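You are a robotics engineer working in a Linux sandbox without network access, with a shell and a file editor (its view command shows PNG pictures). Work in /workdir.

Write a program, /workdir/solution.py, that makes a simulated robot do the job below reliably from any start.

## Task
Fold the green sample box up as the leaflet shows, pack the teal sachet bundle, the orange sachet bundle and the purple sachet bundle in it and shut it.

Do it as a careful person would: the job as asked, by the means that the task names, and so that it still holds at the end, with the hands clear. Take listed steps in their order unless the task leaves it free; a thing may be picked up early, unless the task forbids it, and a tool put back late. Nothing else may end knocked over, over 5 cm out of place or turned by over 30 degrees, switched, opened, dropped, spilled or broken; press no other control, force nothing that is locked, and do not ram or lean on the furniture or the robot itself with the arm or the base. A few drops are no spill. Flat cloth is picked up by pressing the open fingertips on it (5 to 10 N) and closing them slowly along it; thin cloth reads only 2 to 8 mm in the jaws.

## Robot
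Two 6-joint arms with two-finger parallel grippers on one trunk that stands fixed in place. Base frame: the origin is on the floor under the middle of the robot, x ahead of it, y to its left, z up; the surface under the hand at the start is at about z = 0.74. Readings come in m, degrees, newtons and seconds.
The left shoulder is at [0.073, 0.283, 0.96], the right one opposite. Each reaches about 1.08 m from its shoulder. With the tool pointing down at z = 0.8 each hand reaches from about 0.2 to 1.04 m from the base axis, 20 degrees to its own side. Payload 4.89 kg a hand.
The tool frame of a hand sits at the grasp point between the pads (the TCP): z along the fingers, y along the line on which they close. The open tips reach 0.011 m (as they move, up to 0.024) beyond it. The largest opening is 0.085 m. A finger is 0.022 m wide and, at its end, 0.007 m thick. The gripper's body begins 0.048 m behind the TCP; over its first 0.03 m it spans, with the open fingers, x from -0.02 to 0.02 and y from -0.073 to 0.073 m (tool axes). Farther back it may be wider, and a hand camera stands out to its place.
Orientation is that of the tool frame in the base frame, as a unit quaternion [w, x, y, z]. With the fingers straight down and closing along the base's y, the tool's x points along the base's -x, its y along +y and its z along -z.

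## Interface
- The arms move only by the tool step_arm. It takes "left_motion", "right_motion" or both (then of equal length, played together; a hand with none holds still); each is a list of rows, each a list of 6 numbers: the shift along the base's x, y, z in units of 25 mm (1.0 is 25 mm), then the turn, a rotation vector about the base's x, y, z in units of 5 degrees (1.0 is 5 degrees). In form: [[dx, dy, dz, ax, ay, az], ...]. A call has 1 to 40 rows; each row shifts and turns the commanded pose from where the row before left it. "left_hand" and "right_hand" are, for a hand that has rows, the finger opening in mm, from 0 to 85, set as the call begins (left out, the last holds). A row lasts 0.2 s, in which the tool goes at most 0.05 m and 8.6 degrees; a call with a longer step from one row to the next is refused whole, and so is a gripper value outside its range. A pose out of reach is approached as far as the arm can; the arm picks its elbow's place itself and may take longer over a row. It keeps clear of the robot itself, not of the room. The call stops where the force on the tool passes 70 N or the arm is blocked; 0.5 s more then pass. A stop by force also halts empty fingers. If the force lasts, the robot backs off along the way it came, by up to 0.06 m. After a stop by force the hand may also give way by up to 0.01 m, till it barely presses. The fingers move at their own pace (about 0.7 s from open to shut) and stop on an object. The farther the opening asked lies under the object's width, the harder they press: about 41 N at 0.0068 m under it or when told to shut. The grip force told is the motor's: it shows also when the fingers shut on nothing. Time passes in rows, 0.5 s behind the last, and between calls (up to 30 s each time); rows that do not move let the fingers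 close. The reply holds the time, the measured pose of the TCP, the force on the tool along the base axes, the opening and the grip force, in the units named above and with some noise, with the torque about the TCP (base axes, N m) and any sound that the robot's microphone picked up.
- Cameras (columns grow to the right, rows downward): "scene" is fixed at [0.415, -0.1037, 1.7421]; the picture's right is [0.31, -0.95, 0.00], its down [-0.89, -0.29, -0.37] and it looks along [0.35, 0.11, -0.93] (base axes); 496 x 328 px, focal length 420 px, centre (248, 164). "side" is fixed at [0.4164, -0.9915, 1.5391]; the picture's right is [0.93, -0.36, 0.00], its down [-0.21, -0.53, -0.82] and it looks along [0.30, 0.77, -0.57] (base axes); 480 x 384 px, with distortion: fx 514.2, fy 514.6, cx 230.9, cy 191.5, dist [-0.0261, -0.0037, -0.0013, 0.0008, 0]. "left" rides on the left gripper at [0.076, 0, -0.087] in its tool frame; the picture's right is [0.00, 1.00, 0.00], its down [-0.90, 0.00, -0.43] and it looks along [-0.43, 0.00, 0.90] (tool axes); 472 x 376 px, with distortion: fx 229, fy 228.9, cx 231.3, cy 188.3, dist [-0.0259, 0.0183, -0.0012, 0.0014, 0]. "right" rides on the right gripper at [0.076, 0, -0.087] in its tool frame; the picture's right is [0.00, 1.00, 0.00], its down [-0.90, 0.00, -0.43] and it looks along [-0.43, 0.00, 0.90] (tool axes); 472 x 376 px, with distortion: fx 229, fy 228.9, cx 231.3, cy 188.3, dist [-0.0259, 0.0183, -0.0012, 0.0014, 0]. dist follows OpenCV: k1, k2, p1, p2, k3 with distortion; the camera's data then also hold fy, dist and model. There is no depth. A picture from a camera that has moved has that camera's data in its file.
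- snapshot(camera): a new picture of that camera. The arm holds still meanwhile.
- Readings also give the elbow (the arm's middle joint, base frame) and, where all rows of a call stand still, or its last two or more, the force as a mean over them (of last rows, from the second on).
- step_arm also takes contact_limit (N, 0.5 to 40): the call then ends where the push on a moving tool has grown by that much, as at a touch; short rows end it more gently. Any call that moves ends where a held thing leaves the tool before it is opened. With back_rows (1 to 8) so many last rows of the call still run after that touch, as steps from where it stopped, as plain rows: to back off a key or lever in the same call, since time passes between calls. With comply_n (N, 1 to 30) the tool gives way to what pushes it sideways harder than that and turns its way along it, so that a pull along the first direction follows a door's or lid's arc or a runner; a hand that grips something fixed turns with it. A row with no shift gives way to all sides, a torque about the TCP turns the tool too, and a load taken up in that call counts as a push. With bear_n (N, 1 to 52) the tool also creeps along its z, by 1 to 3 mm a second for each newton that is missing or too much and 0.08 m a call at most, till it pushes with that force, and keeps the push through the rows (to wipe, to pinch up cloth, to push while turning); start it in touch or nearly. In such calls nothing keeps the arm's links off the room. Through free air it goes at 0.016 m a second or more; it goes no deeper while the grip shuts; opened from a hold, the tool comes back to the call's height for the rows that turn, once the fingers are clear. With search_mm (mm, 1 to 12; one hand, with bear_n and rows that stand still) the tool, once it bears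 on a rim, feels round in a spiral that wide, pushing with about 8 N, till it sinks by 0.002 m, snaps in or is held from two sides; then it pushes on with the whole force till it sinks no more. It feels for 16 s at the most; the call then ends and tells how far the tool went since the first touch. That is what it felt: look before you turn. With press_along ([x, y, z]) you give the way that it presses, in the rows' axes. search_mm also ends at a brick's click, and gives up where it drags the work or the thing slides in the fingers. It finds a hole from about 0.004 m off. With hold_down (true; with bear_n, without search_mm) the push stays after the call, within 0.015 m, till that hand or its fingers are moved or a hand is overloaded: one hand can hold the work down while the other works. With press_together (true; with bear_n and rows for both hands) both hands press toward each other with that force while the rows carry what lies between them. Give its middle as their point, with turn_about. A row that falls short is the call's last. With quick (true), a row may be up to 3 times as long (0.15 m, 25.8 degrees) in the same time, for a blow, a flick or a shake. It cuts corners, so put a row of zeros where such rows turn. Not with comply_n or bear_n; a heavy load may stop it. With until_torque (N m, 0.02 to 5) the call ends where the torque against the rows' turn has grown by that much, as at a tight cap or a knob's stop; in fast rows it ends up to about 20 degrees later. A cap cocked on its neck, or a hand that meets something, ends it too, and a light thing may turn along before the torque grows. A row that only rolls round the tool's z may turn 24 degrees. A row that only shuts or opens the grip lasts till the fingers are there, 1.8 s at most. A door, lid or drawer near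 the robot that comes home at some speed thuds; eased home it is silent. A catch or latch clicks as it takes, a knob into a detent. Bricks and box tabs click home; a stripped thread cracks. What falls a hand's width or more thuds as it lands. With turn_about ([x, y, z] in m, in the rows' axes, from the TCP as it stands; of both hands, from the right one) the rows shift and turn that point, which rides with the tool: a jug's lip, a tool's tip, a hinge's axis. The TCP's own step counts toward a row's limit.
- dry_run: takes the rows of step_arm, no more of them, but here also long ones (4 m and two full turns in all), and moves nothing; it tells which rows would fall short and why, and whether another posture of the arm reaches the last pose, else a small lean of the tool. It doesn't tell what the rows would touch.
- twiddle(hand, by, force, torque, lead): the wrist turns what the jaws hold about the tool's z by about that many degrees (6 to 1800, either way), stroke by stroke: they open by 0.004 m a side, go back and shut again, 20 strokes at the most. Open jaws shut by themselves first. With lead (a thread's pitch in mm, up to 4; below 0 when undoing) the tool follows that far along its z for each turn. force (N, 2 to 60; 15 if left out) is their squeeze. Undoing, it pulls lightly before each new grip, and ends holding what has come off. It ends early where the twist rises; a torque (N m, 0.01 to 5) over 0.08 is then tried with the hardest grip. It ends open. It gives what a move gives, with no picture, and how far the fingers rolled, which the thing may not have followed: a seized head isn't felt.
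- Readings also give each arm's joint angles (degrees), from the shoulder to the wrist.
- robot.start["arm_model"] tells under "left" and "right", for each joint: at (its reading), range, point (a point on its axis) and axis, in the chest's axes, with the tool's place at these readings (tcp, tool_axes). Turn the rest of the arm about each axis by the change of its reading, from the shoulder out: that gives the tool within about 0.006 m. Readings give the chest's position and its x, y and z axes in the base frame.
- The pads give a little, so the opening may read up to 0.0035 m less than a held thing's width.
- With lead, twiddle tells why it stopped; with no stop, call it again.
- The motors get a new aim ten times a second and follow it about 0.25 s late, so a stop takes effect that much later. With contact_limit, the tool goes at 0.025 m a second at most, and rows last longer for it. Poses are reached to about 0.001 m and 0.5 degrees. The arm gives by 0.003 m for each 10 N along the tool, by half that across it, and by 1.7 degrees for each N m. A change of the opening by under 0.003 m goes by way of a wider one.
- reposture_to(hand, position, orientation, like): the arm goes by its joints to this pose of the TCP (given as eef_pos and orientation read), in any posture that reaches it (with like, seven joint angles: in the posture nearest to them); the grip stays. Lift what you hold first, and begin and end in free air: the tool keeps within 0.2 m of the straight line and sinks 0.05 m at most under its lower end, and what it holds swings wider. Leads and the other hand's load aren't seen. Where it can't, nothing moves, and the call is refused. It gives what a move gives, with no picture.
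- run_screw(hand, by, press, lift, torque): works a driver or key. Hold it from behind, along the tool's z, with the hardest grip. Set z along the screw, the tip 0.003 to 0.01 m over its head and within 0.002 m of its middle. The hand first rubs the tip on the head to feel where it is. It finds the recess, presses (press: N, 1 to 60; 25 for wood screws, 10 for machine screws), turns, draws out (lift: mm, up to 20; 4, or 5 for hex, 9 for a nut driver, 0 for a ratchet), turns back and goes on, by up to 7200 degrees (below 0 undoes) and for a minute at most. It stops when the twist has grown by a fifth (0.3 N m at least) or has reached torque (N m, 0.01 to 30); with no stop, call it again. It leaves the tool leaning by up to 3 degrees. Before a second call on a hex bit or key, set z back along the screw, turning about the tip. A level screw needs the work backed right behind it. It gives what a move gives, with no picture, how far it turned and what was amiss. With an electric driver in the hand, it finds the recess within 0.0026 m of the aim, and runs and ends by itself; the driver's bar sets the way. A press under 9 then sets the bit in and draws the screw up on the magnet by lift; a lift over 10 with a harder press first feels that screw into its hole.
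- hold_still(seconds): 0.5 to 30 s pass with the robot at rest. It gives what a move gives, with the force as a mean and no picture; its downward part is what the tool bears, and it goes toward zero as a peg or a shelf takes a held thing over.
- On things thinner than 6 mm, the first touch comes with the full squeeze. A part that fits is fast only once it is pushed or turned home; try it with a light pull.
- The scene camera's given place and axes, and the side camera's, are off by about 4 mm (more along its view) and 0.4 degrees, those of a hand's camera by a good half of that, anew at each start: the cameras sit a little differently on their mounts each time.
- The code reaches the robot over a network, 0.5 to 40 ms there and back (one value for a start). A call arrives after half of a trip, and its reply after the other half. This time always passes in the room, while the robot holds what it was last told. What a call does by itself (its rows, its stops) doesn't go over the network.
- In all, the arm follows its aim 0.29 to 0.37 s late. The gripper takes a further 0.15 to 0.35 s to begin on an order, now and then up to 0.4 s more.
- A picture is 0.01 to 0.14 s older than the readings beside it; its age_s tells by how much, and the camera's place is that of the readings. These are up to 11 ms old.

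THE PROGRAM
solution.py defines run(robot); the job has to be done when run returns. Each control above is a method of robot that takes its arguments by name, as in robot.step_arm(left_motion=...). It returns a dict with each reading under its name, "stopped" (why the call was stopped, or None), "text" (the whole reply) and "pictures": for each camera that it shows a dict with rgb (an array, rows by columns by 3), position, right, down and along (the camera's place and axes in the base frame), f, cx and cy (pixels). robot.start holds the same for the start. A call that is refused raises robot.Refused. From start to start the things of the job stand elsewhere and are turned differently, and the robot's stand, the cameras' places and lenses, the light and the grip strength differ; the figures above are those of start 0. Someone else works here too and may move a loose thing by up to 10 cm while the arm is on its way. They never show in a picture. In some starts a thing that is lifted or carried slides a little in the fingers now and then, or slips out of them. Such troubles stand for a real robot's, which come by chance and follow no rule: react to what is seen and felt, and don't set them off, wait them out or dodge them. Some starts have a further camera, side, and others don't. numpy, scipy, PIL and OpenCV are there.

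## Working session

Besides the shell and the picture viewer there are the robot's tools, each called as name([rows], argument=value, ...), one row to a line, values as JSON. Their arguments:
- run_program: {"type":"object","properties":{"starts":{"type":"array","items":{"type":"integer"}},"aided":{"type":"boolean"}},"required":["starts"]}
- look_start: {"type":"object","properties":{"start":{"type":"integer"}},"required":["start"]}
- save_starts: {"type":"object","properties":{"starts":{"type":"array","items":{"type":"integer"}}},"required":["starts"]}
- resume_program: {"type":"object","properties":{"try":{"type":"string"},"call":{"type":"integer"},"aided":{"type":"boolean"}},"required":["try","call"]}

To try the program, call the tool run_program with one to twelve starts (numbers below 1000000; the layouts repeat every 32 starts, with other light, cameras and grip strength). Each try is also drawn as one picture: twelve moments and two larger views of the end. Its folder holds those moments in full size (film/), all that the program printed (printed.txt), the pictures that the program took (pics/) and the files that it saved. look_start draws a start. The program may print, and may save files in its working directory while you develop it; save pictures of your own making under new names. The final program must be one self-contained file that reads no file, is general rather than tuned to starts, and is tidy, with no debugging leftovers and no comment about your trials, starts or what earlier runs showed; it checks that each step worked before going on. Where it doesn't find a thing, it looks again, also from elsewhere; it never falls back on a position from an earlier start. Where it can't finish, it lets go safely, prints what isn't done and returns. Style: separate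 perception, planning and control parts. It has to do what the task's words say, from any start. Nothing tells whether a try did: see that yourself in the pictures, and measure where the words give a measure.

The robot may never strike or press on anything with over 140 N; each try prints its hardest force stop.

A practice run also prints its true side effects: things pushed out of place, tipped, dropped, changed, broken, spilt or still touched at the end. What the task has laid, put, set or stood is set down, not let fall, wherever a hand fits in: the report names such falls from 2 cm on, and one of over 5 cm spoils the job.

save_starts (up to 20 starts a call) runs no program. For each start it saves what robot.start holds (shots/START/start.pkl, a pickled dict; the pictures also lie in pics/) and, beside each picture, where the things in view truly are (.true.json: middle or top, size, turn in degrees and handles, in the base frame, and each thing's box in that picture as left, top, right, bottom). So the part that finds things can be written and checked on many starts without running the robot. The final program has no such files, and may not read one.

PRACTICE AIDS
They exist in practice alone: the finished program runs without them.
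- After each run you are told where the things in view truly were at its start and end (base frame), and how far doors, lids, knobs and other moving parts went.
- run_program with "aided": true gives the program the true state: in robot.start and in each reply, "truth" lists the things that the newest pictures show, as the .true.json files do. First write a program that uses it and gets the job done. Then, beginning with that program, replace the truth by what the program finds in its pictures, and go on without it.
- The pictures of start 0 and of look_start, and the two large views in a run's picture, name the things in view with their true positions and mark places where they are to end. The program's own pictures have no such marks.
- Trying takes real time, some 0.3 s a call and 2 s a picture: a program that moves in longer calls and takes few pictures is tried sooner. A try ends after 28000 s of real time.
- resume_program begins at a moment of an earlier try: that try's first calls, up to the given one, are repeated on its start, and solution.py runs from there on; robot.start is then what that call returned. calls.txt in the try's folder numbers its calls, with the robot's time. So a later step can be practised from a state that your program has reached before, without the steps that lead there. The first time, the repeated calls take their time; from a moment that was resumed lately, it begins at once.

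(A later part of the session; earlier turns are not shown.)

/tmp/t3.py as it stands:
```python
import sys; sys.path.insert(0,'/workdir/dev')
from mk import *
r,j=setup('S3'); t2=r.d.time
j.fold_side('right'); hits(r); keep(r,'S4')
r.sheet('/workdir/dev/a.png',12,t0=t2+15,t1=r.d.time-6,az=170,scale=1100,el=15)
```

```bash
cd /workdir; cat src/b_perception.py
```

```text
# ======================================================================================
# Perception
# ======================================================================================

HUES = {"green": (120, 172), "teal": (172, 202), "orange": (5, 42), "purple": (232, 290)}
CAMERAS = ("scene", "left", "right")
CELL = 4.0                                # of the maps of the table
MAP_X, MAP_Y = np.arange(420, 1300, CELL), np.arange(-680, 680, CELL)
MAP_POINTS = np.stack([*np.meshgrid(MAP_X, MAP_Y, indexing="ij"), np.full((len(MAP_X), len(MAP_Y)), TABLE_Z)], axis=-1)
RIMS = {name: panel.rim(5.0) for name, panel in PANELS.items()}


def cell_of(points):
    """Column and row of points in the maps of the table."""
    return (np.asarray(points)[..., 1::-1] - (MAP_Y[0], MAP_X[0])) / CELL


def sample(image, pixels):
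    """The image's values at (column, row) pairs, which form a 2D array; zero outside it."""
    return cv2.remap(image.astype(np.float32), pixels.astype(np.float32), None, cv2.INTER_LINEAR)


def disc(radius):
    return cv2.getStructuringElement(cv2.MORPH_ELLIPSE, (2 * radius + 1,) * 2)


def grown(mask, radius):
    return cv2.dilate(mask.astype(np.uint8), disc(radius)) > 0


def shrunk(mask, radius):
    return ~grown(~mask, radius)


def filled(polygons, shape):
    mask = np.zeros(shape[:2], np.uint8)
    for polygon in polygons:
        cv2.fillConvexPoly(mask, np.round(np.clip(polygon, -5000, 5000) * 8).astype(np.int32), 1, shift=3)
    return mask > 0


def faces(box, eye):
    """For each panel its placement and the height on the flat blank of the face that is turned to the eye."""
    return {name: (placed, CARD * (placed.inverse()(eye)[2] > CARD / 2)) for name, placed in box.placements().items()}


def face_corners(box, eye):
    return [placed(raised(PANELS[name].outline, z)) for name, (placed, z) in faces(box, eye).items()]


class Picture:
    """A camera picture without distortion, with colours that are scaled to make the table white."""

    def __init__(self, name, data, mount):
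        self.name = name
        self.K = np.array([[data["f"], 0, data["cx"]], [0, data.get("fy", data["f"]), data["cy"]], [0, 0, 1]])
        axes = Rotation.from_matrix(np.c_[data["right"], data["down"], data["along"]]).as_matrix()
        self.camera = Pose(np.array(data["position"]) * 1000, axes) @ mount
        rgb = cv2.undistort(np.asarray(data["rgb"], np.float32), self.K, np.array(data.get("dist", [0.0] * 5), float))
        self.rgb = rgb / self._table_colour(rgb)
        self.hue, self.saturation, self.value = cv2.split(cv2.cvtColor(self.rgb, cv2.COLOR_RGB2HSV))
        self.green = self.coloured("green")
        blocking = [shrunk((self.value < 0.24) & ~self.green, 3)] + [shrunk(self.coloured(colour), 2) for colour in COLOURS]
        self.hidden = grown(np.any(blocking, axis=0), 7) & ~self.green

    def _table_colour(self, rgb):
        seen = self.from_above(rgb)[(MAP_X > 680) & (MAP_X < 1000)].reshape(-1, 3)
        plain = seen[(seen.min(axis=1) > 70) & (seen.min(axis=1) > 0.62 * seen.max(axis=1))]
        return np.median(plain if len(plain) > 50 else rgb.reshape(-1, 3), axis=0).astype(np.float32) + 1

    def coloured(self, colour):
        low, high = HUES[colour]
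        return (self.hue > low) & (self.hue < high) & (self.saturation > 0.3) & (self.saturation * self.value > 0.06)

    def bare_table(self):
        return (self.saturation < 0.13) & (self.rgb[..., 2] < 1.1 * self.rgb[..., 0]) & (self.value > 0.5)

    def project(self, points, mount=Pose()):
        seen = (self.camera @ mount).inverse()(points) @ self.K.T
        return seen[..., :2] / np.maximum(seen[..., 2:], 1.0)

    def locate(self, pixels, z):
        """The points at a height that are seen at these pixels."""
        rays = raised(pixels, 1.0) @ np.linalg.inv(self.K).T @ self.camera.R.T
        return self.camera.p + rays * (z - self.camera.p[2]) / np.minimum(rays[:, 2:], -1e-3)

    def from_above(self, image, height=0.0):
        return sample(image, self.project(MAP_POINTS + (0, 0, height)))

    def evidence(self):
        """Positive where the box is seen, negative where something else is, zero where the view is blocked."""
        return np.where(self.hidden, 0.0, np.where(self.green, 1.0, -1.0))

    def silhouette(self, box):
        return filled([self.project(corners) for corners in face_corners(box, self.camera.p)], self.rgb.shape)

    def contour_matches(self, box, reach):
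        """Pairs points on the outline of a supposed box with the nearby places where the green ends.

        Returns their panels, their places on the flat blank, the pixels found and the outline's normals.
        """
        panels, flat, pixels, normals = [], [], [], []
        for name, (placed, z) in faces(box, self.camera.p).items():
            points, outward = RIMS[name]
            at, out, on = (self.project(placed(raised(points + shift, z))) for shift in (0, outward, outward[:, ::-1] * (1, -1)))
            normal = (on - at)[:, ::-1] * (1, -1)
            normal *= np.sign(np.sum(normal * (out - at), axis=1, keepdims=True)) / (np.linalg.norm(normal, axis=1, keepdims=True) + 1e-9)
            panels += [name] * len(points)
            flat.append(raised(points, z))
            pixels.append(at)
            normals.append(normal)
        panels, flat, pixels, normals = np.array(panels), np.vstack(flat), np.vstack(pixels), np.vstack(normals)

        def across(image, offsets):
            return sample(image, pixels[:, None] + np.asarray(offsets)[..., None] * normals[:, None])

        drawn = across(self.silhouette(box), [-2, 2, 4, reach + 2]) > 0.5
        offsets = np.arange(-reach, reach + 0.1, 0.5)
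        greenness = self.rgb[..., 1] - self.rgb[..., 0]
        fall = across(greenness, offsets - 1) - across(greenness, offsets + 1)
        fall *= (across(self.green, offsets - 2) > 0.5) & (across(~self.green & ~self.hidden, offsets + 2.5) > 0.5)
        found = offsets[np.argmax(fall * (1 - 0.4 * np.abs(offsets) / reach), axis=1)][:, None]
        fine = found + np.arange(-2, 2.1, 0.5)
        slope = np.maximum(across(greenness, fine - 0.5) - across(greenness, fine + 0.5), 0) ** 2 + 1e-9
        found = np.sum(slope * fine, axis=1) / np.sum(slope, axis=1)
        good = drawn[:, 0] & ~drawn[:, 1:].any(axis=1) & (fall.max(axis=1) > 0.06)
        return panels[good], flat[good], (pixels + found[:, None] * normals)[good], normals[good]


def search_box(pictures, box, yaws):
    """The box, with its creases as they are, at the place and at that of the yaws which the pictures bear out best."""
    views = [(picture.camera.p, picture.from_above(picture.evidence())) for picture in pictures]
    half, best = 90, (-np.inf, None)
    for yaw in yaws:
        turned = Box(lying(*box.pose.p, yaw), box.angles)
        score = 0
        for eye, evidence in views:
            shadows = [eye + (corners - eye) * (eye[2] - TABLE_Z) / (eye[2] - corners[:, 2:]) for corners in face_corners(turned, eye)]
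            stamp = filled([cell_of(shadow) - cell_of(box.pose.p) + half for shadow in shadows], (2 * half + 1,) * 2)
            score = score + cv2.filter2D(evidence, -1, stamp.astype(np.float32), borderType=cv2.BORDER_CONSTANT)
        if score.max() > best[0]:
            best = score.max(), lying(*MAP_POINTS[np.unravel_index(score.argmax(), score.shape)], yaw)
    return Box(best[1], box.angles)


def fit_box(pictures, box, creases=(), cameras=(), reaches=(12, 7, 4, 3)):
    """Adjusts the box's place, some of its creases and the mounts of some cameras till its outline fits the pictures.

    Returns the box and, by camera, the correction of its mount.
    """
    spread = np.array([100.0, 100.0, 30.0] + [3.0] * len(creases) + [1.0, 1.0, 1.0, 0.12, 0.12, 0.12] * len(cameras))

    def changed(change):
        bends, shifts = change[3:3 + len(creases)], change[3 + len(creases):].reshape(-1, 6)
        moved = Box(lying(*(box.pose.p + (*change[:2], 0)), box.pose.yaw + change[2]), box.angles)
        return (moved.with_angles({name: box.angles[name] + bend for name, bend in zip(creases, bends)}),
                {name: Pose(shift[:3], turn(shift[3:], 1)) for name, shift in zip(cameras, shifts)})

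    def misses(change, matches):
        supposed, mounts = changed(change)
        placed, parts = supposed.placements(), [change / spread]
        for picture, (panels, flat, pixels, normals) in zip(pictures, matches):
            points = np.empty_like(flat)
            for name in set(panels):
                points[panels == name] = placed[name](flat[panels == name])
            miss = np.sum((picture.project(points, mounts.get(picture.name, Pose())) - pixels) * normals, axis=1)
            parts.append(miss / (1 + (miss / tolerance) ** 2) ** 0.4)
        return np.concatenate(parts)

    change = np.zeros(len(spread))
    for reach in reaches:
        tolerance = reach / 4
        matches = [picture.contour_matches(changed(change)[0], reach) for picture in pictures]
        change = least_squares(misses, change, args=(matches,), max_nfev=8, diff_step=None, x_scale="jac").x
    return changed(change)


def agreement(pictures, box):
    """Pixels in which the pictures bear a supposed box out, less those in which they speak against it."""
    return sum(picture.evidence()[picture.silhouette(box)].sum() for picture in pictures)


class Table:
    """The table's near edge, and how far each place on it is from its other edges and from fixed things."""

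    def __init__(self, pictures, box, bundles):
        rises = [np.diff(picture.from_above(picture.value), axis=0) *
                 (picture.from_above(grown(picture.green | picture.hidden, 4))[1:] == 0) *
                 (picture.from_above(np.ones_like(picture.value))[:-1] == 1) for picture in pictures]
        rise = np.clip(rises, -0.15, 0.15)[..., np.abs(MAP_Y) < 450].sum(axis=(0, 2))
        self.edge = MAP_X[np.argmax(rise[MAP_X[1:] < 850])] + CELL / 2

        votes = sum(picture.from_above(np.where(picture.hidden, 0, np.where(picture.bare_table(), 1.0, -0.6)))
                    for picture in pictures)
        loose = filled([cell_of(corners) for corners in face_corners(box, box.pose.p)], votes.shape)
        for pose in bundles.values():
            loose |= np.linalg.norm(MAP_POINTS - pose.p, axis=-1) < 70
        free = (votes > 0) | grown(loose, 2) | (MAP_POINTS[..., 0] < self.edge + 20)
        free = grown(shrunk(grown(free, 2), 12), 10)
        _, regions = cv2.connectedComponents(free.astype(np.uint8))
        self.room = cv2.distanceTransform((regions == regions[0, 0]).astype(np.uint8), cv2.DIST_L2, 5) * CELL

    def clearance(self, points):
        column, row = np.moveaxis(np.round(cell_of(points)).astype(int), -1, 0)
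        return self.room[np.clip(row, 0, len(MAP_X) - 1), np.clip(column, 0, len(MAP_Y) - 1)]


def spot_bundle(pictures, colour):
    """Roughly where the pictures show a patch of a bundle's size and colour on the table or the box, or None."""
    patch, ring = disc(7).astype(np.float32), (disc(24) - np.pad(disc(17), 7)).astype(np.float32)
    scores = []
    for picture in pictures:
        def share(mask, kernel):
            return cv2.filter2D(picture.from_above(mask, BUNDLE[2]), -1, kernel / kernel.sum(), borderType=cv2.BORDER_CONSTANT)

        coloured = picture.coloured(colour)
        scores.append(np.maximum(share(coloured, patch) - 4 * share(coloured, ring), 0) *
                      share(picture.bare_table() | picture.green, ring) ** 2)
    best = np.unravel_index(np.sum(scores, axis=0).argmax(), scores[0].shape)
    return MAP_POINTS[best] if max(score[best] for score in scores) > 0.1 else None


def fit_bundle(picture, colour, near, floor=0.0):
    """The pose of a bundle that lies flat near a point, and how well the picture fits that, from 0 to 1."""
    span = np.arange(-100.0, 101.0)
    points = np.stack([*np.meshgrid(span, span, indexing="ij"), np.zeros((len(span),) * 2)], axis=-1)
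    top = points + (*near[:2], TABLE_Z + floor + BUNDLE[2])
    chroma = sample(picture.coloured(colour) * picture.saturation * picture.value, picture.project(top))

    def best_of(yaws):
        results = []
        for yaw in yaws:
            along, across = np.abs(np.moveaxis(points[45:-45, 45:-45] @ turn(Z_AXIS, yaw), -1, 0)[:2])
            printed = np.clip(np.min([BUNDLE[0] / 2 - 1.5 - along, BUNDLE[1] / 2 - 1.5 - across, along - 7], axis=0), 0, 1)
            score = cv2.matchTemplate(chroma, printed.astype(np.float32), cv2.TM_CCORR) / np.linalg.norm(printed)
            row, column = np.unravel_index(score.argmax(), score.shape)
            seen = np.linalg.norm(chroma[row:row + len(printed), column:column + len(printed)])
            results.append((score.max(), score.max() / (seen + 1e-6), lying(*top[row + 55, column + 55, :2], TABLE_Z + floor, yaw)))
        return max(results, key=lambda result: result[0])

    rough = best_of(range(0, 180, 6))[2].yaw
    _, quality, pose = best_of(rough + np.arange(-4, 5))
    return pose, quality


def overlap(pictures, box):
    """How alike the green in the pictures and a supposed box are, from 0 to 1."""
    common = either = 0
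    for picture in pictures:
        drawn = picture.silhouette(box)
        common += np.sum(drawn & picture.green)
        either += np.sum(drawn & ~picture.hidden | grown(drawn, 15) & picture.green)
    return common / max(either, 1)


def has_moved(picture, box, table):
    """Whether a picture shows green over the table where a supposed box is not."""
    stray = picture.from_above(picture.green & ~grown(picture.silhouette(box), 4)) > 0.5
    return np.sum(shrunk(stray, 1) & (table.room > 10)) * CELL ** 2 > 800


class Eyes:
    """Takes pictures and keeps the corrections of the hand cameras' mounts."""

    def __init__(self, robot):
        self.robot = robot
        self.mounts = {}

    def shoot(self, *cameras):
        return [Picture(name, self.robot.snapshot(camera=name)["pictures"][name], self.mounts.get(name, Pose()))
                for name in cameras]

    def calibrate(self, pictures, blank):
        """Corrects the mounts, and the pictures, from several views of the flat blank; returns the blank."""
        blank, self.mounts = fit_box(pictures, blank, cameras=CAMERAS, reaches=(7, 4, 3))
        for picture in pictures:
            picture.camera = picture.camera @ self.mounts[picture.name]
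        return blank


def find_blank(pictures):
    """The flat blank, wherever it lies, or None."""
    blank = fit_box(pictures, search_box(pictures, Box(lying(800, 0, TABLE_Z, 0)), range(0, 360, 6)))[0]
    return blank if overlap(pictures, blank) > 0.7 else None


def likely_angles(name):
    return range(-50 if "ear" in name or name == "flap" else 0, 91 if name == "lid" else 121, 10)


def find_box(pictures, expected, bent, doubtful):
    """The box as the pictures show it, or None. Bent creases are measured; doubtful ones may be at any angle."""
    def merit(supposed):
        return agreement(pictures, supposed)

    box = fit_box(pictures, expected, bent)[0]
    if overlap(pictures, box) < 0.85:
        found = search_box(pictures, expected, expected.pose.yaw + np.arange(-48, 49, 6))
        box = max(box, fit_box(pictures, found, bent)[0], key=merit)
    for name in 2 * list(doubtful):
        names = [name] + [child for child in doubtful if name == "lid" == PANELS[child].parent]
        other = max((box.with_angles(dict(zip(names, angles))) for angles in product(*map(likely_angles, names))), key=merit)
        if merit(other) > merit(box) + 100:
            box = fit_box(pictures, other, bent)[0]
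    return box if overlap(pictures, box) > 0.6 else None
```

```bash
cd /workdir; cat src/g_packing.py src/h_job.py; cat dev/tail.py dev/build.py dev/clear.py dev/ed.py
```

```text
# ======================================================================================
# Skills: the bundles
# ======================================================================================

CARRY = 32.0                              # of a bundle over the table: just clear of the others
SLOTS = {"teal": -44.0, "orange": 44.0}   # X of the first two; nearer the side walls there is no room for the hand


def reach_over(bench, hand, tool, opening):
    """Brings an empty hand over a pose, round the lid if that stands up."""
    hover = tool.shifted(z=HOVER)
    ways = way_round(bench.stand(), tool.p, 170) if bench.box.angles["back"] > 10 and not bench.floor_under(tool.p) else []
    bench.hands.travel({hand: [Pose(way, hover.R) for way in ways] + [hover]}, grips={hand: opening})


def fetch(bench, colour, for_packing):
    """Takes a bundle, after a close look at it, and lifts it a little. Returns the grasp."""
    hands, grasp = bench.hands, None
    for _ in range(4):
        known, before = bench.bundles[colour], grasp
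        grasp = plan_grasp(known, bench.others(colour), bench.box, for_packing)
        if not grasp:
            raise Mishap(f"the {colour} bundle cannot be taken where it lies")
        if before and before.hand != grasp.hand:
            bench.withdraw()
        reach_over(bench, grasp.hand, grasp.seat @ grasp.tool, grasp.opening)
        if colour not in bench.inspect_bundles(grasp.hand, known.p):
            raise Mishap(f"the {colour} bundle is no longer where it was")
        seen = bench.bundles[colour]
        swing = wrap(seen.yaw - known.yaw, 180)
        if np.linalg.norm(seen.p - known.p) < 12 and abs(swing) < 10:
            break
    grasp.seat = lying(*seen.p, grasp.seat.yaw + swing)
    tool = grasp.seat @ grasp.tool
    hands.move(grasp.hand, tool.shifted(z=30), speed=20)
    if hands.move(grasp.hand, tool, speed=5, contact_limit=6):
        raise Mishap(f"the fingers did not get down beside the {colour} bundle")
    hands.grip(grasp.hand, 0)
    bench.mark(f"gripped {hands.opening(grasp.hand):.1f}", colour)
    check_grip(bench, colour, grasp)
    return grasp


def check_grip(bench, colour, grasp):
    if abs(bench.hands.opening(grasp.hand) - grasp.width + 1.5) > 4:
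        raise Mishap(f"the {colour} bundle is not in the fingers")


def carry(bench, colour, grasp, seats, **how):
    if bench.hands.move(grasp.hand, *(seat @ grasp.tool for seat in seats), carrying=True, **how):
        raise Mishap(f"the {colour} bundle slipped out of the fingers")
    check_grip(bench, colour, grasp)


def set_down(bench, colour, grasp, seat, early=np.inf):
    """Lowers a bundle till it rests and lets it go; not, and returns False, if it rests earlier than allowed."""
    hands, tool = bench.hands, seat @ grasp.tool
    height = hands.touch_down(grasp.hand, tool, limit=4, carrying=True)
    bench.mark(f"set down {height:.1f}", colour)
    check_grip(bench, colour, grasp)
    if height > early:
        return False
    hands.grip(grasp.hand, grasp.width + 5)
    hands.move(grasp.hand, tool.shifted(z=25), speed=10)
    hands.move(grasp.hand, tool.shifted(z=HOVER))
    bench.bundles[colour] = seat @ lying(0, 0, 0, 90 * (grasp.width == BUNDLE[1]))
    if colour not in bench.inspect_bundles(grasp.hand, seat.p):
        raise Mishap(f"the {colour} bundle does not lie where it was set down")
    return True


def park(bench, colour, keep_off):
    """Puts a bundle somewhere else on the table."""
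    grasp = fetch(bench, colour, for_packing=False)
    seat = plan_parking(grasp, bench.others(colour), bench.box, bench.table, keep_off)
    carry(bench, colour, grasp, [grasp.seat.shifted(z=CARRY), seat.shifted(z=CARRY), seat.shifted(z=20)], speed=25)
    set_down(bench, colour, grasp, seat)


def pack(bench, colour, x):
    """Sets a bundle down in the box, across it."""
    grasp = fetch(bench, colour, for_packing=True)
    hand, box = grasp.hand, bench.box.pose
    over_wall = WALL + 14
    ways = [Pose(way, box.R) for way in way_round(box, grasp.seat.p, CARRY)[::-1]]
    if bench.floor_under(grasp.seat.p):
        ways = [grasp.seat.shifted(z=over_wall)]
    carry(bench, colour, grasp, [grasp.seat.shifted(z=CARRY), *ways], speed=25)
    held, quality = fit_bundle(bench.eyes.shoot(hand)[0], colour, ways[-1].p, ways[-1].p[2] - TABLE_Z)
    slid = ways[-1].inverse()(held.p)[1] if quality > 0.68 else 0.0
    bench.mark(f"in hand {slid:.1f} {quality:.2f}", colour, held)
    seat = box @ Pose((x, -slid, CARD))
    beside = Pose((*(ways[-1].p + 0.3 * (seat.p - ways[-1].p))[:2], TABLE_Z + over_wall), box.R)
    if has_moved(bench.eyes.shoot("scene")[0], bench.box, bench.table):
        raise Mishap("the box is no longer where it was")
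    carry(bench, colour, grasp, [beside, seat.shifted(z=over_wall - CARD), seat.shifted(z=32)], speed=22)
    if not set_down(bench, colour, grasp, seat, early=7):
        carry(bench, colour, grasp, [seat.shifted(z=over_wall - CARD), beside, ways[-1]], speed=22)
        raise Mishap(f"the {colour} bundle does not go in")


def gap_between(bench):
    """X of the middle of the gap between the first two bundles in the box, and its width."""
    faces_x = []
    for colour, x in SLOTS.items():
        corners = (bench.box.pose.inverse() @ bench.bundles[colour])([(*BUNDLE[:2] / 2 * signs, 0) for signs in product((-1, 1), repeat=2)])
        faces_x.append(corners[:, 0].max() if x < 0 else corners[:, 0].min())
    return np.mean(faces_x), faces_x[1] - faces_x[0]


def spread(bench, hand):
    """Parts the first two bundles by opening the fingers between them, so far that the lid's wings still pass them."""
    R, middle = facing(0, 0, -14), gap_between(bench)[0]
    bench.go(hand, tips(middle, 0, 85, R), grip=0)
    bench.go(hand, tips(middle, 0, 33, R), speed=20)
    if bench.go(hand, tips(middle, 0, 11, R), speed=5, contact_limit=6):
        raise Mishap("the fingers did not get between the bundles")
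    bench.go(hand, *[tips(0, 0, 11, R)] * 4, grip=57)
    bench.mark(f"spread {bench.hands.opening(hand):.1f}")
    bench.hands.grip(hand, 45, 2)
    bench.go(hand, tips(0, 0, 85, R))
    bench.inspect_bundles(hand, bench.box.pose.p)
# ======================================================================================
# The job
# ======================================================================================

def tried(bench, skill, *arguments):
    """Runs a skill; after a mishap the hands back off. Tells whether it ran to its end."""
    try:
        skill(bench, *arguments)
        return True
    except Mishap as mishap:
        print(f"{skill.__name__}: {mishap}")
        bench.back_off()
        return False


def move_aside(bench, colours, keep_off):
    """Parks the first of these bundles that can be taken."""
    for colour in colours:
        if plan_grasp(bench.bundles[colour], bench.others(colour), bench.box, for_packing=False):
            if not tried(bench, park, colour, keep_off):
                bench.find_bundle(colour)
            return
    raise Unfinished(f"the {colours[0]} bundle cannot be taken where it lies")


def bring_to_edge(bench):
    """Slides the blank till its front wall juts out over the table's edge, with the bundles clear of it and in reach."""
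    for _ in range(16):
        there = is_near(bench.box.pose, folding_edge(bench.table), 9, 25, 4)
        route, stroke = ([bench.box.pose], None) if there else plan_slide(bench.box.pose, bench.table, bench.bundles)
        keep_off = swept(route)
        awkward = in_the_way(bench.bundles, keep_off) + [
            colour for colour, pose in bench.bundles.items() if not plan_grasp(pose, bench.others(colour), bench.box, for_packing=True)]
        if awkward:
            move_aside(bench, awkward, keep_off)
        elif there:
            return
        else:
            tried(bench, slide, stroke)
        bench.look()
    raise Unfinished("the blank does not get to the table's edge")


def bring_to_work_place(bench):
    """Draws the box back if it has strayed: the farther off the table is, or after a reach that failed, the sooner."""
    goal = work_place(bench.table)
    leeway = np.array([20, 28, 6]) * (0.3 if bench.hands.fell_short else np.interp(goal.p[0], [660, 738], [1, 0.65]))
    bench.hands.fell_short = False
    for _ in range(TRIES):
        if is_near(bench.box.pose, goal, *leeway):
            return
        tried(bench, shift_box, goal)
        bench.look()
        leeway = (14, 20, 4.5)
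    if not is_near(bench.box.pose, goal, *leeway):
        raise Unfinished("the box does not get within reach")


def fold(bench, skill, arguments, expected, share=0.75, prepare=bring_to_work_place):
    """Repeats a fold till its creases are seen to keep a share of the expected angles."""
    for _ in range(TRIES):
        prepare(bench)
        tried(bench, skill, *arguments)
        bench.look(expected)
        if all(bench.box.angles[name] > share * angle for name, angle in expected.items() if angle > 0):
            return
    raise Unfinished(f"these creases do not stay folded: {', '.join(expected)}")


def fold_tray(bench):
    fold(bench, fold_front, (), {"front": 79}, prepare=bring_to_edge)
    fold(bench, lift_back, (), {"back": 52})
    fold(bench, fold_back, (), {"back": 94, "left back ear": -35, "right back ear": -35}, share=0.93)
    for hand in ("right", "left"):
        fold(bench, fold_ears, (hand,), {f"{hand} front ear": 86, f"{hand} back ear": 83})
    for hand in ("right", "left"):
        shut = dict(zip(side_creases(hand), (90, 94, 85)))
        fold(bench, fold_side, (hand,), shut, share=0.8)
        shut.update({f"{hand} front ear": 89, f"{hand} back ear": 89})
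        bench.box.angles.update(shut)
        bench.locked.update(shut)


def is_packed(bench, colour):
    x, y, _ = np.abs(bench.box.pose.inverse()(bench.bundles[colour].p))
    return x < 75 and y < 20


def pack_bundles(bench):
    for colour in COLOURS:
        for _ in range(2 * TRIES):
            bring_to_work_place(bench)
            if colour not in SLOTS and gap_between(bench)[1] < 69:
                tried(bench, spread, "right")
                continue
            packed = tried(bench, pack, colour, SLOTS.get(colour) or gap_between(bench)[0])
            bench.look()
            if packed and is_packed(bench, colour):
                break
            bench.find_bundle(colour)
        else:
            raise Unfinished(f"the {colour} bundle is not in the box")


def shut_box(bench):
    for hand in ("left", "right"):
        fold(bench, fold_wing, (hand,), {f"{hand} wing": 85}, share=0.85)
    fold(bench, fold_flap, (), {"flap": 55}, share=0.6)
    bring_to_work_place(bench)
    tried(bench, shut_lid)
    bench.look({"lid": 90, "flap": 90})
    if bench.box.angles["lid"] < 84:
        raise Unfinished("the lid does not stay shut")


def run(robot):
    bench = Bench(robot)
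    stages = {"finding the things": Bench.survey, "folding the box": fold_tray, "packing the bundles": pack_bundles, "shutting the box": shut_box}
    for number, stage in enumerate(stages.values()):
        try:
            stage(bench)
        except (Unfinished, Mishap, robot.Refused) as trouble:
            print(f"Not done: {', '.join(list(stages)[number:])} ({trouble})")
            with suppress(Mishap, robot.Refused):
                bench.back_off()
            return
    print("The box is folded, packed and shut.")
# ---- dev harness
import pickle,time,traceback
np.set_printoptions(precision=1,suppress=True,linewidth=220)
import builtins
QUIET=False
def print(*a):
    builtins.print(*a,file=open('log.txt','a'))
    if not QUIET or not str(a[0]).lstrip().startswith('#'): builtins.print(*a)
def ab(n): return ''.join(w[0] for w in n.split()) if ' ' in n else n
def key(n): return n[17:].replace('lid wing','wing').replace('wall top','top').replace(' wall','').replace('tuck flap','flap')
class Spy:
    def __init__(s,robot):
        s._r=robot; s.start=robot.start; s.Refused=robot.Refused; s.ang=dict.fromkeys(CREASES,0.); s.fresh=set(); s.things={}; s.n=0; s.shots=[]; s.kind=''; s.note(robot.start,'')
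    def note(s,r,kind):
        s.last=r
        if not(kind==s.kind=='snapshot'): s.fresh=set(); s.seen={}
        s.kind=kind
        for t in r.get('truth',()):
            s.things[t['name']]=t; s.seen[t['name']]=t
            if 'now' in t: s.ang[key(t['name'])]=t['now']; s.fresh.add(key(t['name']))
        if kind=='snapshot': s.shots=s.shots[-8:]+list(r['pictures'].items())
        for l in r.get('text','').split('\n'):
            if any(w in l.lower() for w in('short','heard')): print(f'   #{s.n} TEXT',l[:200])
        if r.get('stopped') and "as much as was asked" not in r["stopped"]: print(f'   #{s.n} STOP',r['stopped'][:90])
        return r
    def __getattr__(s,k):
        f=getattr(s._r,k)
        def g(*a,**kw): s.n+=1; return s.note(f(*a,**kw),k)
        return g
    def pose(s):
        b=s.things['green sample box']; A=[(0,0)]; B=[b['centre'][:2]]
        for t in s.seen.values():
            if 'now' in t and key(t['name']) in('front','back','left outer','right outer'): A.append(PANELS[key(t['name'])].pivot); B.append(t['pivot'][:2])
        A=np.array(A,float); B=np.array(B)*1000; yaw=b['yaw']
        if len(A)>2:
            a=A-A.mean(0); c=B-B.mean(0); y=np.degrees(np.arctan2((a[:,0]*c[:,1]-a[:,1]*c[:,0]).sum(),(a*c).sum())); yaw+=np.clip(wrap(y-yaw),-.5,.5)
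        return lying(*(B-A@turn(Z_AXIS,yaw)[:2,:2].T).mean(0),740,yaw)
NET=True
def mark(j,tag,colour=None,pose=None):
    r=j.hands.robot; B=j.box.pose; head=f'#{r.n} {j.hands.reply["time"]:.0f}s {tag}'; aided='green sample box' in r.things
    if tag.split()[0] in getattr(j,'shoot',()):
        for c in getattr(j,'cams',CAMERAS): r.snapshot(camera=c)
    if tag in('look','survey'):
        T=Box(r.pose(),dict(r.ang)) if aided else j.box; d=B.inverse()(T.pose.p)[:2]; dy=wrap(T.pose.yaw-B.yaw)
        P=[Picture(n,x,j.eyes.mounts[n]) for n,x in r.shots[-3:]]
        print(head.upper(),f'{B.p[:2]} {B.yaw:.1f} err{d} {dy:.1f} ov{overlap(P,j.box):.2f}',' '.join(f'{ab(k)}={j.box.angles[k]:.0f}/{v:.0f}'+('' if k in r.fresh else '?') for k,v in T.angles.items() if max(abs(v),abs(j.box.angles[k]))>4 and k not in j.locked),f'cpu{time.process_time():.0f}')
        if tag=='survey': print('   edge',j.table.edge,{c:(p.p[:2],(p.p[:2]-np.array(r.things[c+' sachet bundle']['centre'][:2])*1000) if aided else 0) for c,p in j.bundles.items()})
        tup=lambda p:(p.p,p.R)
        pickle.dump(dict(shots=r.shots[-3:],mounts={k:tup(m) for k,m in j.eyes.mounts.items()},box=(tup(B),j.box.angles),true=(tup(T.pose),T.angles,r.fresh),locked=j.locked,bundles={c:tup(p) for c,p in j.bundles.items()},table=vars(j.table),ask=getattr(j,'ask',None)),open(f'state_{r.n:03d}.pkl','wb'))
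        if NET and aided:
            bad=[k for k in r.fresh if abs(T.angles[k]-j.box.angles[k])>18 and k not in j.locked]
            if bad or np.abs(d).max()>6 or abs(dy)>3: print('   !!!! NET',bad); j.box=Box(T.pose,{k:T.angles[k] if k in r.fresh else j.box.angles[k] for k in CREASES})
        return
    if not aided: print(head,'FL',B.R.T@j.hands.force('left'),'FR',B.R.T@j.hands.force('right')); return
    if colour:
        t=r.things[colour+' sachet bundle']; c=np.array(t['centre'])*1000
        print(head,'true in box',B.inverse()(c),f"yaw{wrap(t['yaw']-B.yaw-90,180):.0f} t{t['tilt']}",f"err{(pose.p+(0,0,11)-c)} {wrap(pose.yaw-t['yaw'],180):.0f}" if pose else ''); return
    b=r.things['green sample box']; d=B.inverse()(np.array(b['centre'])*1000)-[0,0,1.5]
    print(head,f'd{d} yaw{wrap(b["yaw"]-B.yaw):.0f} t{b["tilt"]}',' '.join(f'{ab(k)}={v:.0f}' for k,v in r.ang.items() if abs(v)>2.5 and k in r.fresh and k not in j.locked),'FL',B.R.T@j.hands.force('left'),'FR',B.R.T@j.hands.force('right'),f"sp{getattr(j.hands,'spare',999):.0f}"); j.hands.spare=999
Bench.mark=mark
_look=Bench.look
def look_(j,expected=()):
    j.ask=((j.box.pose.p,j.box.pose.R),dict(j.box.angles),expected); _look(j,expected)
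Bench.look=look_
def restore(robot,path,n=None):
    """bench as saved at a look"""
    d=pickle.load(open(path,'rb')); r=Spy(robot); r.n=n or int(path[-7:-4])
    if 'left_eef_pos' not in r.start: r.start={**r.start,**robot.hold_still(seconds=.5)}; r.n+=1
    j=Bench(r); j.eyes.mounts={k:Pose(*m) for k,m in d['mounts'].items()}
    j.box=Box(Pose(*d['box'][0]),d['box'][1]); j.locked=d['locked']; j.bundles={c:Pose(*p) for c,p in d['bundles'].items()}
    j.table=Table.__new__(Table); vars(j.table).update(d['table']); return j
_run=run
def run(robot):
    global QUIET; QUIET=True; _run(Spy(robot))
import glob,sys,re
FILES=sorted(glob.glob('/workdir/src/*.py'))
def source(): return '\n\n'.join(open(f).read() for f in FILES)
def module():
    import types; m=types.ModuleType('sol'); sys.modules['sol']=m
    for f in FILES+['/workdir/dev/tail.py']: exec(compile(open(f).read(),f,'exec'),m.__dict__)
    return m
def final(): return ''.join(l for l in source().splitlines(True) if not re.match(r'\s*(self|bench)\.mark\(',l) and not l.rstrip().endswith('# dev'))
if __name__=='__main__':
    if len(sys.argv)>1: text=source()+'\n\n'+open('/workdir/dev/tail.py').read()+(sys.stdin.read() if sys.argv[1]=='-' else '')
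    else: text=final()
    compile(text,'solution.py','exec'); open('/workdir/solution.py','w').write(text)
"""distance of the hand's parts from the panels and the table"""
from pt import *
def hull(V,n=400,rng=np.random.default_rng(0)):
    V=np.array(V,float); w=rng.dirichlet(np.ones(len(V))*0.08,n); return np.vstack([V,w@V])
def prism(yz,hx): return [(x,y,z) for y,z in yz for x in(-hx,hx)]
_c={}
def parts(o):
    o=round(o)
    if o not in _c:
        t=tip_length(o); h=o/2; k=np.interp(o,[0,85],[62,73])
        two=lambda f:np.vstack([hull(f(s)) for s in(1,-1)])
        _c[o]={'pad':two(lambda s:prism([(s*(h+a),t-b) for a,b in[(0,12),(12,12),(12,37),(0,37)]],11)),
        'link':two(lambda s:prism([(s*(h+a),t-b) for a,b in[(4,37),(13,34),(28,45),(30,68),(8,68)]],13)),
        'knuckle':two(lambda s:prism([(s*(24+h*.8),-25),(s*(30+h*.8),-25),(s*k,-62),(s*k,-72),(s*38,-92),(s*30,-60)],14)),
        'palm':hull(prism([(-37,-48),(37,-48),(38,-92),(-38,-92)],20)),
        'body':hull([(40*np.cos(a),40*np.sin(a),z) for a in np.arange(16)*np.pi/8 for z in(-88,-150,-200,-290)],1500),
        'camera':np.vstack([hull([(x,y,z) for x in(65,102) for y in(-22,22) for z in(-78,-118)]),hull([(x,y,z) for x in(30,70) for y in(-15,15) for z in(-108,-124)])]),
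        'plug':hull([(x,y,z) for x in(-27,-55) for y in(-22,22) for z in(-75,-124)])}
    return _c[o]
def slab(P,name):
    C=np.array(PANELS[name].outline,float); m=C.mean(0); d=[]
    for a,b in zip(C,np.roll(C,-1,0)):
        n=(b-a)[::-1]*(1,-1)/np.linalg.norm(b-a); n*=np.sign(n@(a-m)); d.append((P[:,:2]-a)@n)
    d=np.max(d,0); z=np.abs(P[:,2]-1.5)-1.5
    return np.where((d>0)|(z>0),np.hypot(np.maximum(d,0),np.maximum(z,0)),np.maximum(d,z)).min()
def near(pose,o,angles,lim=6,skip=()):
    pl=Box(Pose()).with_angles(angles).placements(); out=[]
    for k,V in parts(o).items():
        W=pose(V)
        if W[:,2].min()<lim: out.append(f'{k}/table {W[:,2].min():.0f}')
        for n,p in pl.items():
            if n in skip: continue
            d=slab(p.inverse()(W),n)
            if d<lim: out.append(f'{k}/{S.ab(n)} {d:.0f}')
    return ' '.join(out)
def apart(a,oa,b,ob):
    A=a(np.vstack(list(parts(oa).values()))); B=b(np.vstack(list(parts(ob).values()))); return cKDTree(A).query(B)[0].min()
def sub(f,a,b):
    f='/workdir/src/'+f; s=open(f).read(); assert s.count(a)==1,(f,a,s.count(a)); open(f,'w').write(s.replace(a,b))
def between(f,a,z,b):
    f='/workdir/src/'+f; s=open(f).read(); i=s.index(a); j=s.index(z,i) if z else len(s); open(f,'w').write(s[:i]+b+s[j:])
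```

```bash
cd /workdir; cat dev/pt.py dev/t3.py dev/dummy.py; cat runs/047_start22/log.txt | tail -60; ls runs/047_start22 runs/047_start22/pics | tail -50
```

```text
import sys,glob,json,time; sys.path.insert(0,'/workdir/dev')
import build,vis,cv2
S=build.module()
globals().update({k:v for k,v in vars(S).items() if not k.startswith('__')})
def pic(f,mounts={}):
    n=f.split('_')[-1][:-4]; return Picture(n,vis.load(f),mounts.get(n,Pose()))
def truth(s):
    T={}
    for f in glob.glob(f'/workdir/shots/{s%32}/pics/*.true.json'):
        d=json.load(open(f))
        for t in (d if isinstance(d,list) else d['things']): T[t['name']]=t
    class R: pass
    r=R(); r.things=r.seen=T
    return Spy.pose(r),T
def draw(p,box,sc=2,reach=None):
    im=cv2.resize(np.clip(p.rgb*185,0,255).astype(np.uint8)[...,::-1],None,fx=sc,fy=sc,interpolation=cv2.INTER_CUBIC)
    if box:
        for c in face_corners(box,p.camera.p): cv2.polylines(im,[np.round(np.clip((p.project(c)+.5)*sc-.5,-5000,5000)*8).astype(np.int32)],True,(0,0,255),1,cv2.LINE_AA,3)
    if reach:
        for u in p.contour_matches(box,reach)[2]: cv2.circle(im,tuple(np.round((u+.5)*sc-.5).astype(int)),1,(0,255,255),-1)
    return im
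def state(f):
    d=pickle.load(open(f,'rb')); M={k:Pose(*m) for k,m in d['mounts'].items()}
    d['P']=[Picture(n,x,M[n]) for n,x in d['shots']]; d['B']=Box(Pose(*d['box'][0]),d['box'][1]); d['T']=Box(Pose(*d['true'][0]),d['true'][1]); return d
def row(ims):
    h=max(i.shape[0] for i in ims); return np.hstack([np.pad(i,((0,h-i.shape[0]),(0,0),(0,0))) for i in ims])
from pt import *
for s in (range(32) if len(sys.argv)<2 else map(int,sys.argv[1:])):
    P=[pic(f'/workdir/shots/{s}/pics/000_{c}.png') for c in('scene','left','right')]; tp,T=truth(s); t0=time.time()
    B={c:lying(*np.array(T[c+' sachet bundle']['centre'][:2])*1000,740,T[c+' sachet bundle']['yaw']) for c in('teal','orange','purple')}
    out=''
    tb=Table(P,Box(tp),B); goal=folding_edge(tb); pose=tp
    try:
      for it in range(12):
        there=is_near(pose,goal,1,1,1)
        route,st=([pose],None) if there else plan_slide(pose,tb,B)
        tree=swept(route); oth=lambda c:[B[k] for k in B if k!=c]
        bl=in_the_way(B,tree)+[c for c in B if not plan_grasp(B[c],oth(c),Box(pose),True)]
        if bl:
            for c in bl:
                g=plan_grasp(B[c],oth(c),Box(pose),False)
                if g:
                    q=plan_parking(g,oth(c),Box(pose),tb,tree); out+=f' {c[0]}{g.hand[0]}{g.width:.0f}/{g.opening:.0f}/{np.degrees(np.arccos(-g.tool.R[2,2])):.0f}>{np.linalg.norm(q.p-B[c].p):.0f}({q.p[0]:.0f},{q.p[1]:.0f})'; B[c]=Pose(q.p,B[c].R); break
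            else: out+=' NOGRASP'; break
            continue
        if there: break
        pk=st.pockets
        out+=f" [{pk['left'].point[0]:.0f},{pk['left'].point[1]:.0f} {pk['right'].point[0]:.0f},{pk['right'].point[1]:.0f} {len(st.places)}/{len(route)} o{st.overhang:.0f}]"; pose=st.places[-1]
      else: out+=' LOOP'
    except Unfinished as e: out+=' '+str(e)
    print(s,f'{tp.yaw:.0f} e{tb.edge:.0f}',out,f'{time.time()-t0:.0f}s')
"""kinematic dry run: reach and wrist range of every skill"""
from pt import *
import pickle,inspect
def go(s,dx=0,dy=0,dyaw=0,edge=None):
    st=pickle.load(open(f'/workdir/shots/{s}/start.pkl','rb')); rep={}
    class R:
        start=st; Refused=KeyError; t=0
        def __init__(r): r.d=dict(st)
        def step_arm(r,**k):
            name=next((f.function for f in inspect.stack(0)[::-1] if f.function in('slide','park','pack','spread','shift_box','fold_front','lift_back','fold_back','fold_ears','fold_side','fold_wing','fold_flap','shut_lid','withdraw')),'?')
            for h in SIDE:
                if h+'_motion' in k:
                    p=b.hands.pose(h); n=len(k[h+'_motion'])
                    for row in k[h+'_motion']:
                        row=np.array(row); assert np.linalg.norm(row[:3])*25<=50 and np.linalg.norm(row[3:])*5<=8.6,(name,row)
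                        p=Pose(p.p+row[:3]*25,turn(row[3:],5)@p.R); e=rep.setdefault(name,[999,0]); e[0]=min(e[0],spare_reach(h,p)); e[1]=max(e[1],abs(wrist_roll(h,p)))
                    r.d[h+'_eef_pos']=p.p/1000; r.d[h+'_orientation']=np.roll(Rotation.from_matrix(p.R).as_quat(),1)
                if h+'_hand' in k: r.d[h+'_opening']=k[h+'_hand']/1000
            r.t+=n*.2+.5; r.d['text']=''; return dict(r.d)
        def hold_still(r,seconds): r.t+=seconds; return dict(r.d)
    r=R(); b=S.Bench(r)
    P=[pic(f'/workdir/shots/{s}/pics/000_{c}.png') for c in('scene','left','right')]; tp,T=truth(s)
    b.bundles={c:lying(*np.array(T[c+' sachet bundle']['centre'][:2])*1000,740,T[c+' sachet bundle']['yaw']) for c in COLOURS}
    b.box=Box(tp); b.table=Table(P,b.box,b.bundles)
    S.Bench.mark=lambda *a:None; S.Bench.confirm=lambda s:None; S.Bench.inspect_bundles=lambda s,h,n:COLOURS; S.check_grip=lambda *a:None; S.Hands.holds=lambda s,h:True
    S.has_moved=lambda *a:False; S.fit_bundle=lambda *a:(Pose(),0); S.Eyes.shoot=lambda s,*a:[None]*3; S.gap_between=lambda b:(0,72)
    def td(s,hand,pose,**k): s.move(hand,pose,speed=3); return 0
    S.Hands.touch_down=td
    def look(s,expected=()):
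        s.withdraw(); s.box=s.box.with_angles(dict(expected))
        if s.box.angles['front']>0: s.box.pose=lying(*(work_place(s.table).p+(dx,dy,0)),-90+dyaw)
        if s.locked: s.box.angles.update(front=88,back=88)
    S.Bench.look=look
    for v in VIEWS: b.withdraw(v)
    try: fold_tray(b); pack_bundles(b); spread(b,'right'); shut_box(b)
    except Unfinished as e: print('UNF',e)
    print(s,f'e{b.table.edge:.0f} {r.t:.0f}s',' '.join(f'{k}:{v[0]:.0f}/{v[1]:.0f}' for k,v in rep.items()))
if __name__=='__main__':
    go(12,21,34,7); go(12,21,-34,-7); go(12,21,-34,7); go(12,21,34,-7); go(0,-21,-34,7)
#170 385s raised d[-0.8 -0.2  0.5] yaw-0 t0 front=89 lfe=88 lbe=88 lo=76 lt=7 li=6 FL [-1.6  0.7  0. ] FR [ 0.3 -1.9  4.9] sp247
#172 393s top bent d[ 0.2 -0.2 -0.5] yaw-0 t0 front=89 lfe=90 lbe=90 lo=90 lt=98 li=7 FL [-0.9 -0.   3.3] FR [2.6 0.3 1.5] sp291
#176 405s straddle d[-0.8 -0.2  0.5] yaw-0 t0 front=89 lfe=90 lbe=90 lo=90 lt=97 li=6 FL [-0.7 -0.3  2. ] FR [-0.2 -0.1  1.9] sp226
   #178 STOP stopped in row 4 (left hand): the held thing left the tool; the commanded pose is now the 
#180 410s squeezed 19.6 d[-2.8 -0.1  0.5] yaw-0 t0 front=89 lfe=89 lbe=89 lo=89 lt=87 li=78 FL [ 4.7 -2.1  4.4] FR [-4.6  0.7 -0.5] sp201
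#182 414s squeezed 9.1 d[-0.8 -0.2  0.5] yaw-0 t0 front=89 lfe=90 lbe=90 lo=90 lt=71 li=109 FL [-2.2 -0.5  4. ] FR [1.7 0.4 0.6] sp201
   #184 TEXT heard: click
#184 416s opened d[-0.8 -0.2  0.5] yaw-0 t0 front=89 lfe=89 lbe=89 lo=90 lt=80 li=99 FL [-0.2 -0.6  0.7] FR [-0.4  0.2 -0.3] sp197
#186 419s seated d[-0.8 -0.2  0.5] yaw-0 t0 front=89 lfe=89 lbe=89 lo=90 lt=81 li=98 FL [ 0.2 -0.7  0.4] FR [0.2 1.  0. ] sp197
#193 426S LOOK [691.5 -30.1] -88.7 err[-1.1  1.2] -0.0 ov0.94 front=90/89? back=88/87? lfe=85/89? lbe=84/89? lo=85/90 lt=94/81 li=85/98 cpu48
#195 432s inspect teal 0.82 true in box [-281.9  311.2   11. ] yaw-57 t0 err[-1. -1.  0.] -1
#198 436s gripped 52.1 true in box [-281.9  310.2   11. ] yaw-58 t0 
   #199 STOP stopped in row 10 (left hand): the held thing left the tool; the commanded pose is now the
pack: the teal bundle slipped out of the fingers
#204 443S LOOK [691.9 -29.9] -88.5 err[-0.9  0.8] -0.2 ov0.94 front=90/89? back=88/87? cpu50
#210 451s inspect teal 0.85 true in box [-279.4  248.6   11. ] yaw-51 t0 err[-1. -1.  0.] 0
#210 451s inspect orange 0.59 true in box [-319.2  142.6   11. ] yaw22 t0 err[ 4. -5.  0.] -12
#213 456s gripped 52.0 true in box [-279.5  247.6   11. ] yaw-51 t0 
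#215 459s in hand -4.0 0.82 true in box [-270.4  -15.7   42. ] yaw0 t0 err[-3.3 -0.4  1. ] 0
#218 466s set down 2.0 true in box [-43.8   4.3  14. ] yaw-1 t0 
#222 470s inspect teal 0.85 true in box [-44.8   3.3  14. ] yaw0 t0 err[-1.3 -0.8  0. ] 0
#226 473S LOOK [691.9 -29.5] -88.5 err[-0.5  0.8] -0.2 ov0.85 front=90/89? back=88/87? cpu54
#228 480s inspect orange 0.80 true in box [-318.9  142.5   11. ] yaw23 t0 err[ 0. -1.  0.] 0
#231 485s gripped 52.1 true in box [-317.9  143.5   11. ] yaw23 t0 
#233 488s in hand -0.0 0.78 true in box [-270.   -13.8   44. ] yaw-0 t0 err[-1.2 -1.  -1. ] 1
#236 495s set down -0.3 true in box [44.5  1.  14. ] yaw-0 t0 
#240 499s inspect teal 0.86 true in box [-41.5   2.2  14. ] yaw1 t0 err[ 2.7 -1.8  0. ] 0
#240 499s inspect orange 0.81 true in box [46.5  0.9 14. ] yaw1 t0 err[-1.  -0.5  0. ] 0
#244 502S LOOK [691.2 -33.2] -88.1 err[-0.9  1.2] -0.1 ov0.75 front=90/89? back=88/87? cpu58
#248 512s spread 56.9 d[-1.2  0.8 -0.5] yaw0 t0 front=89 back=87 FL [0.2 0.2 0.1] FR [-0.1  0.2  0.2] sp37
#251 514s inspect teal 0.88 true in box [-68.2   3.1  14. ] yaw-1 t0 err[-0.3 -1.8  0. ] -2
#251 514s inspect orange 0.80 true in box [67.8  0.5 14. ] yaw0 t0 err[ 0.  -1.5  0. ] 0
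#253 518s inspect purple 0.83 true in box [337.  207.5  11. ] yaw-65 t0 err[-2.  0.  0.] -1
#256 523s gripped 52.1 true in box [337.9 205.5  11. ] yaw-66 t0 
#258 526s in hand -2.0 0.82 true in box [270.4 -14.4  42. ] yaw0 t0 err[-2.6 -0.6  1. ] -1
#261 533s set down 1.1 true in box [ 2.8  1.7 14. ] yaw0 t0 
#265 537s inspect teal 0.88 true in box [-68.2   2.1  14. ] yaw-1 t0 err[ 0.7 -0.8  0. ] -2
#265 537s inspect orange 0.80 true in box [73.8 -0.7 14. ] yaw0 t0 err[ 1.  -1.5  0. ] 0
#265 537s inspect purple 0.85 true in box [ 3.8  1.7 14. ] yaw0 t0 err[ 3.3 -1.5  0. ] 0
#269 540S LOOK [691.3 -34.8] -88.0 err[-0.8  1.1] -0.1 ov0.68 front=90/89? back=88/87? cpu63
#274 551s pinched 3.2 d[-0.8  0.7  0.5] yaw0 t0 front=89 back=87 FL [-0.  -0.1 -0.1] FR [-0.2  0.1  0.2] sp92
#277 562s left wing d[-0.8  0.7  0.5] yaw-1 t0 front=90 lid=-3 lw=146 FL [-0.8 -0.8  0.3] FR [0.9 0.5 0.3] sp222
#284 571S LOOK [690.1 -34.8] -87.7 err[-0.8  1.6] -0.4 ov0.71 front=92/90? back=82/83? lw=84/84 cpu67
#289 582s pinched 3.4 d[-0.8  0.9  0.5] yaw-0 t0 front=90 back=83 lw=84 FL [0.1 0.3 0.6] FR [ 0.  -0.1 -0.2] sp189
#292 594s right wing d[-1.8 -0.   0.5] yaw1 t0 front=91 lid=-3 rw=142 FL [-0.8  0.7  0.6] FR [ 0.9 -0.7  0.4] sp217
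#299 602S LOOK [688.3 -34.9] -87.9 err[-1.2  1.1] -0.2 ov0.71 front=93/91? back=82/83? lw=83/84 rw=86/82 cpu71
#304 613s pinched 3.1 d[-1.9 -0.2  0.5] yaw-0 t0 front=91 back=83 lw=84 FL [-0.2  0.2  0.9] FR [-0.   0.2 -0.1] sp88
#306 617s flap pinched 2.9 d[-0.9 -0.3  0.5] yaw-0 t0 front=91 back=83 lw=84 rw=82 FL [-0.6 -0.2  1.3] FR [0. 0. 0.] sp94
#308 625s flap bent d[-1.8  0.8  0.5] yaw1 t1 front=91 back=82 lid=-5 flap=106 rw=82 FL [0.9 2.9 1.8] FR [-0.8 -2.8  0.1] sp141
#317 635S LOOK [687.  -34.6] -88.0 err[-0.9  1.1] 0.1 ov0.65 front=93/91? back=82/82? flap=56/58 lw=83/84 rw=85/82 cpu75
#321 645s pinched 2.9 d[-1.5  2.1  0.5] yaw0 t0 front=91 back=82 FL [-0.  -0.1  0.1] FR [-0.  -0.3  1.4] sp191
#328 651S LOOK [704.4 -34.8] -89.7 err[-0.8  1.3] 0.0 ov0.65 front=93/91? back=82/83? flap=57/58 lw=84/84 rw=85/82 cpu79
#331 662s leaning d[-0.9 -2.4 -0.5] yaw-0 t0 front=91 back=91 lid=9 flap=109 lw=84 rw=82 FL [-0.1  0.2  1. ] FR [-0.1  1.9  5. ] sp78
#332 663s wedged d[ -1.  -27.4  -0.5] yaw-0 t0 front=91 back=91 lid=-4 flap=120 lw=84 rw=82 FL [ 0.2 -0.1 -0.1] FR [-0.2  1.9  4.7] sp140
#333 667s flap in d[ -1.  -32.4  -0.5] yaw-0 t0 front=91 back=91 lid=39 flap=134 lw=87 rw=87 FL [ 1.6  0.6 -0.4] FR [ 1.7 -0.4 11.2] sp140
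#334 669s released d[ -1.1 -56.4  -0.5] yaw-0 t0 front=91 back=91 lid=4 flap=143 lw=84 rw=82 FL [0.6 0.4 0.4] FR [-1.9  4.6 17.1] sp149
#336 675s down d[ -1.1 -56.4   0.5] yaw-0 t1 front=91 back=91 lid=6 flap=144 lw=84 rw=82 FL [-0.  -0.1 -0.1] FR [ 4.2  0.4 49.2] sp149
#337 677s lifted d[ -1.2 -68.4  10.5] yaw-0 t4 front=91 back=91 lid=6 flap=144 lw=84 rw=82 FL [-0.4  0.1  0.5] FR [ 0.2  0.1 -1.6] sp147
#341 679S LOOK [659.3 -53.5] -89.5 err[-1.1  1.4] 0.3 ov0.80 front=93/91? back=90/91? lid=13/12 flap=85/88 lw=84/84 rw=84/82 cpu84
Not done: shutting the box (the lid does not stay shut)
284_scene.json
284_scene.png
290_right.json
290_right.png
292_scene.json
292_scene.png
293_left.json
293_left.png
294_right.json
294_right.png
297_scene.json
297_scene.png
307_scene.json
307_scene.png
308_left.json
308_left.png
309_right.json
309_right.png
312_scene.json
312_scene.png
322_scene.json
322_scene.png
323_left.json
323_left.png
324_right.json
324_right.png
327_scene.json
327_scene.png
340_scene.json
340_scene.png
341_left.json
341_left.png
342_right.json
342_right.png
344_scene.json
344_scene.png
351_scene.json
351_scene.png
352_left.json
352_left.png
353_right.json
353_right.png
355_scene.json
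355_scene.png
364_scene.json
364_scene.png
365_left.json
365_left.png
366_right.json
366_right.png
```

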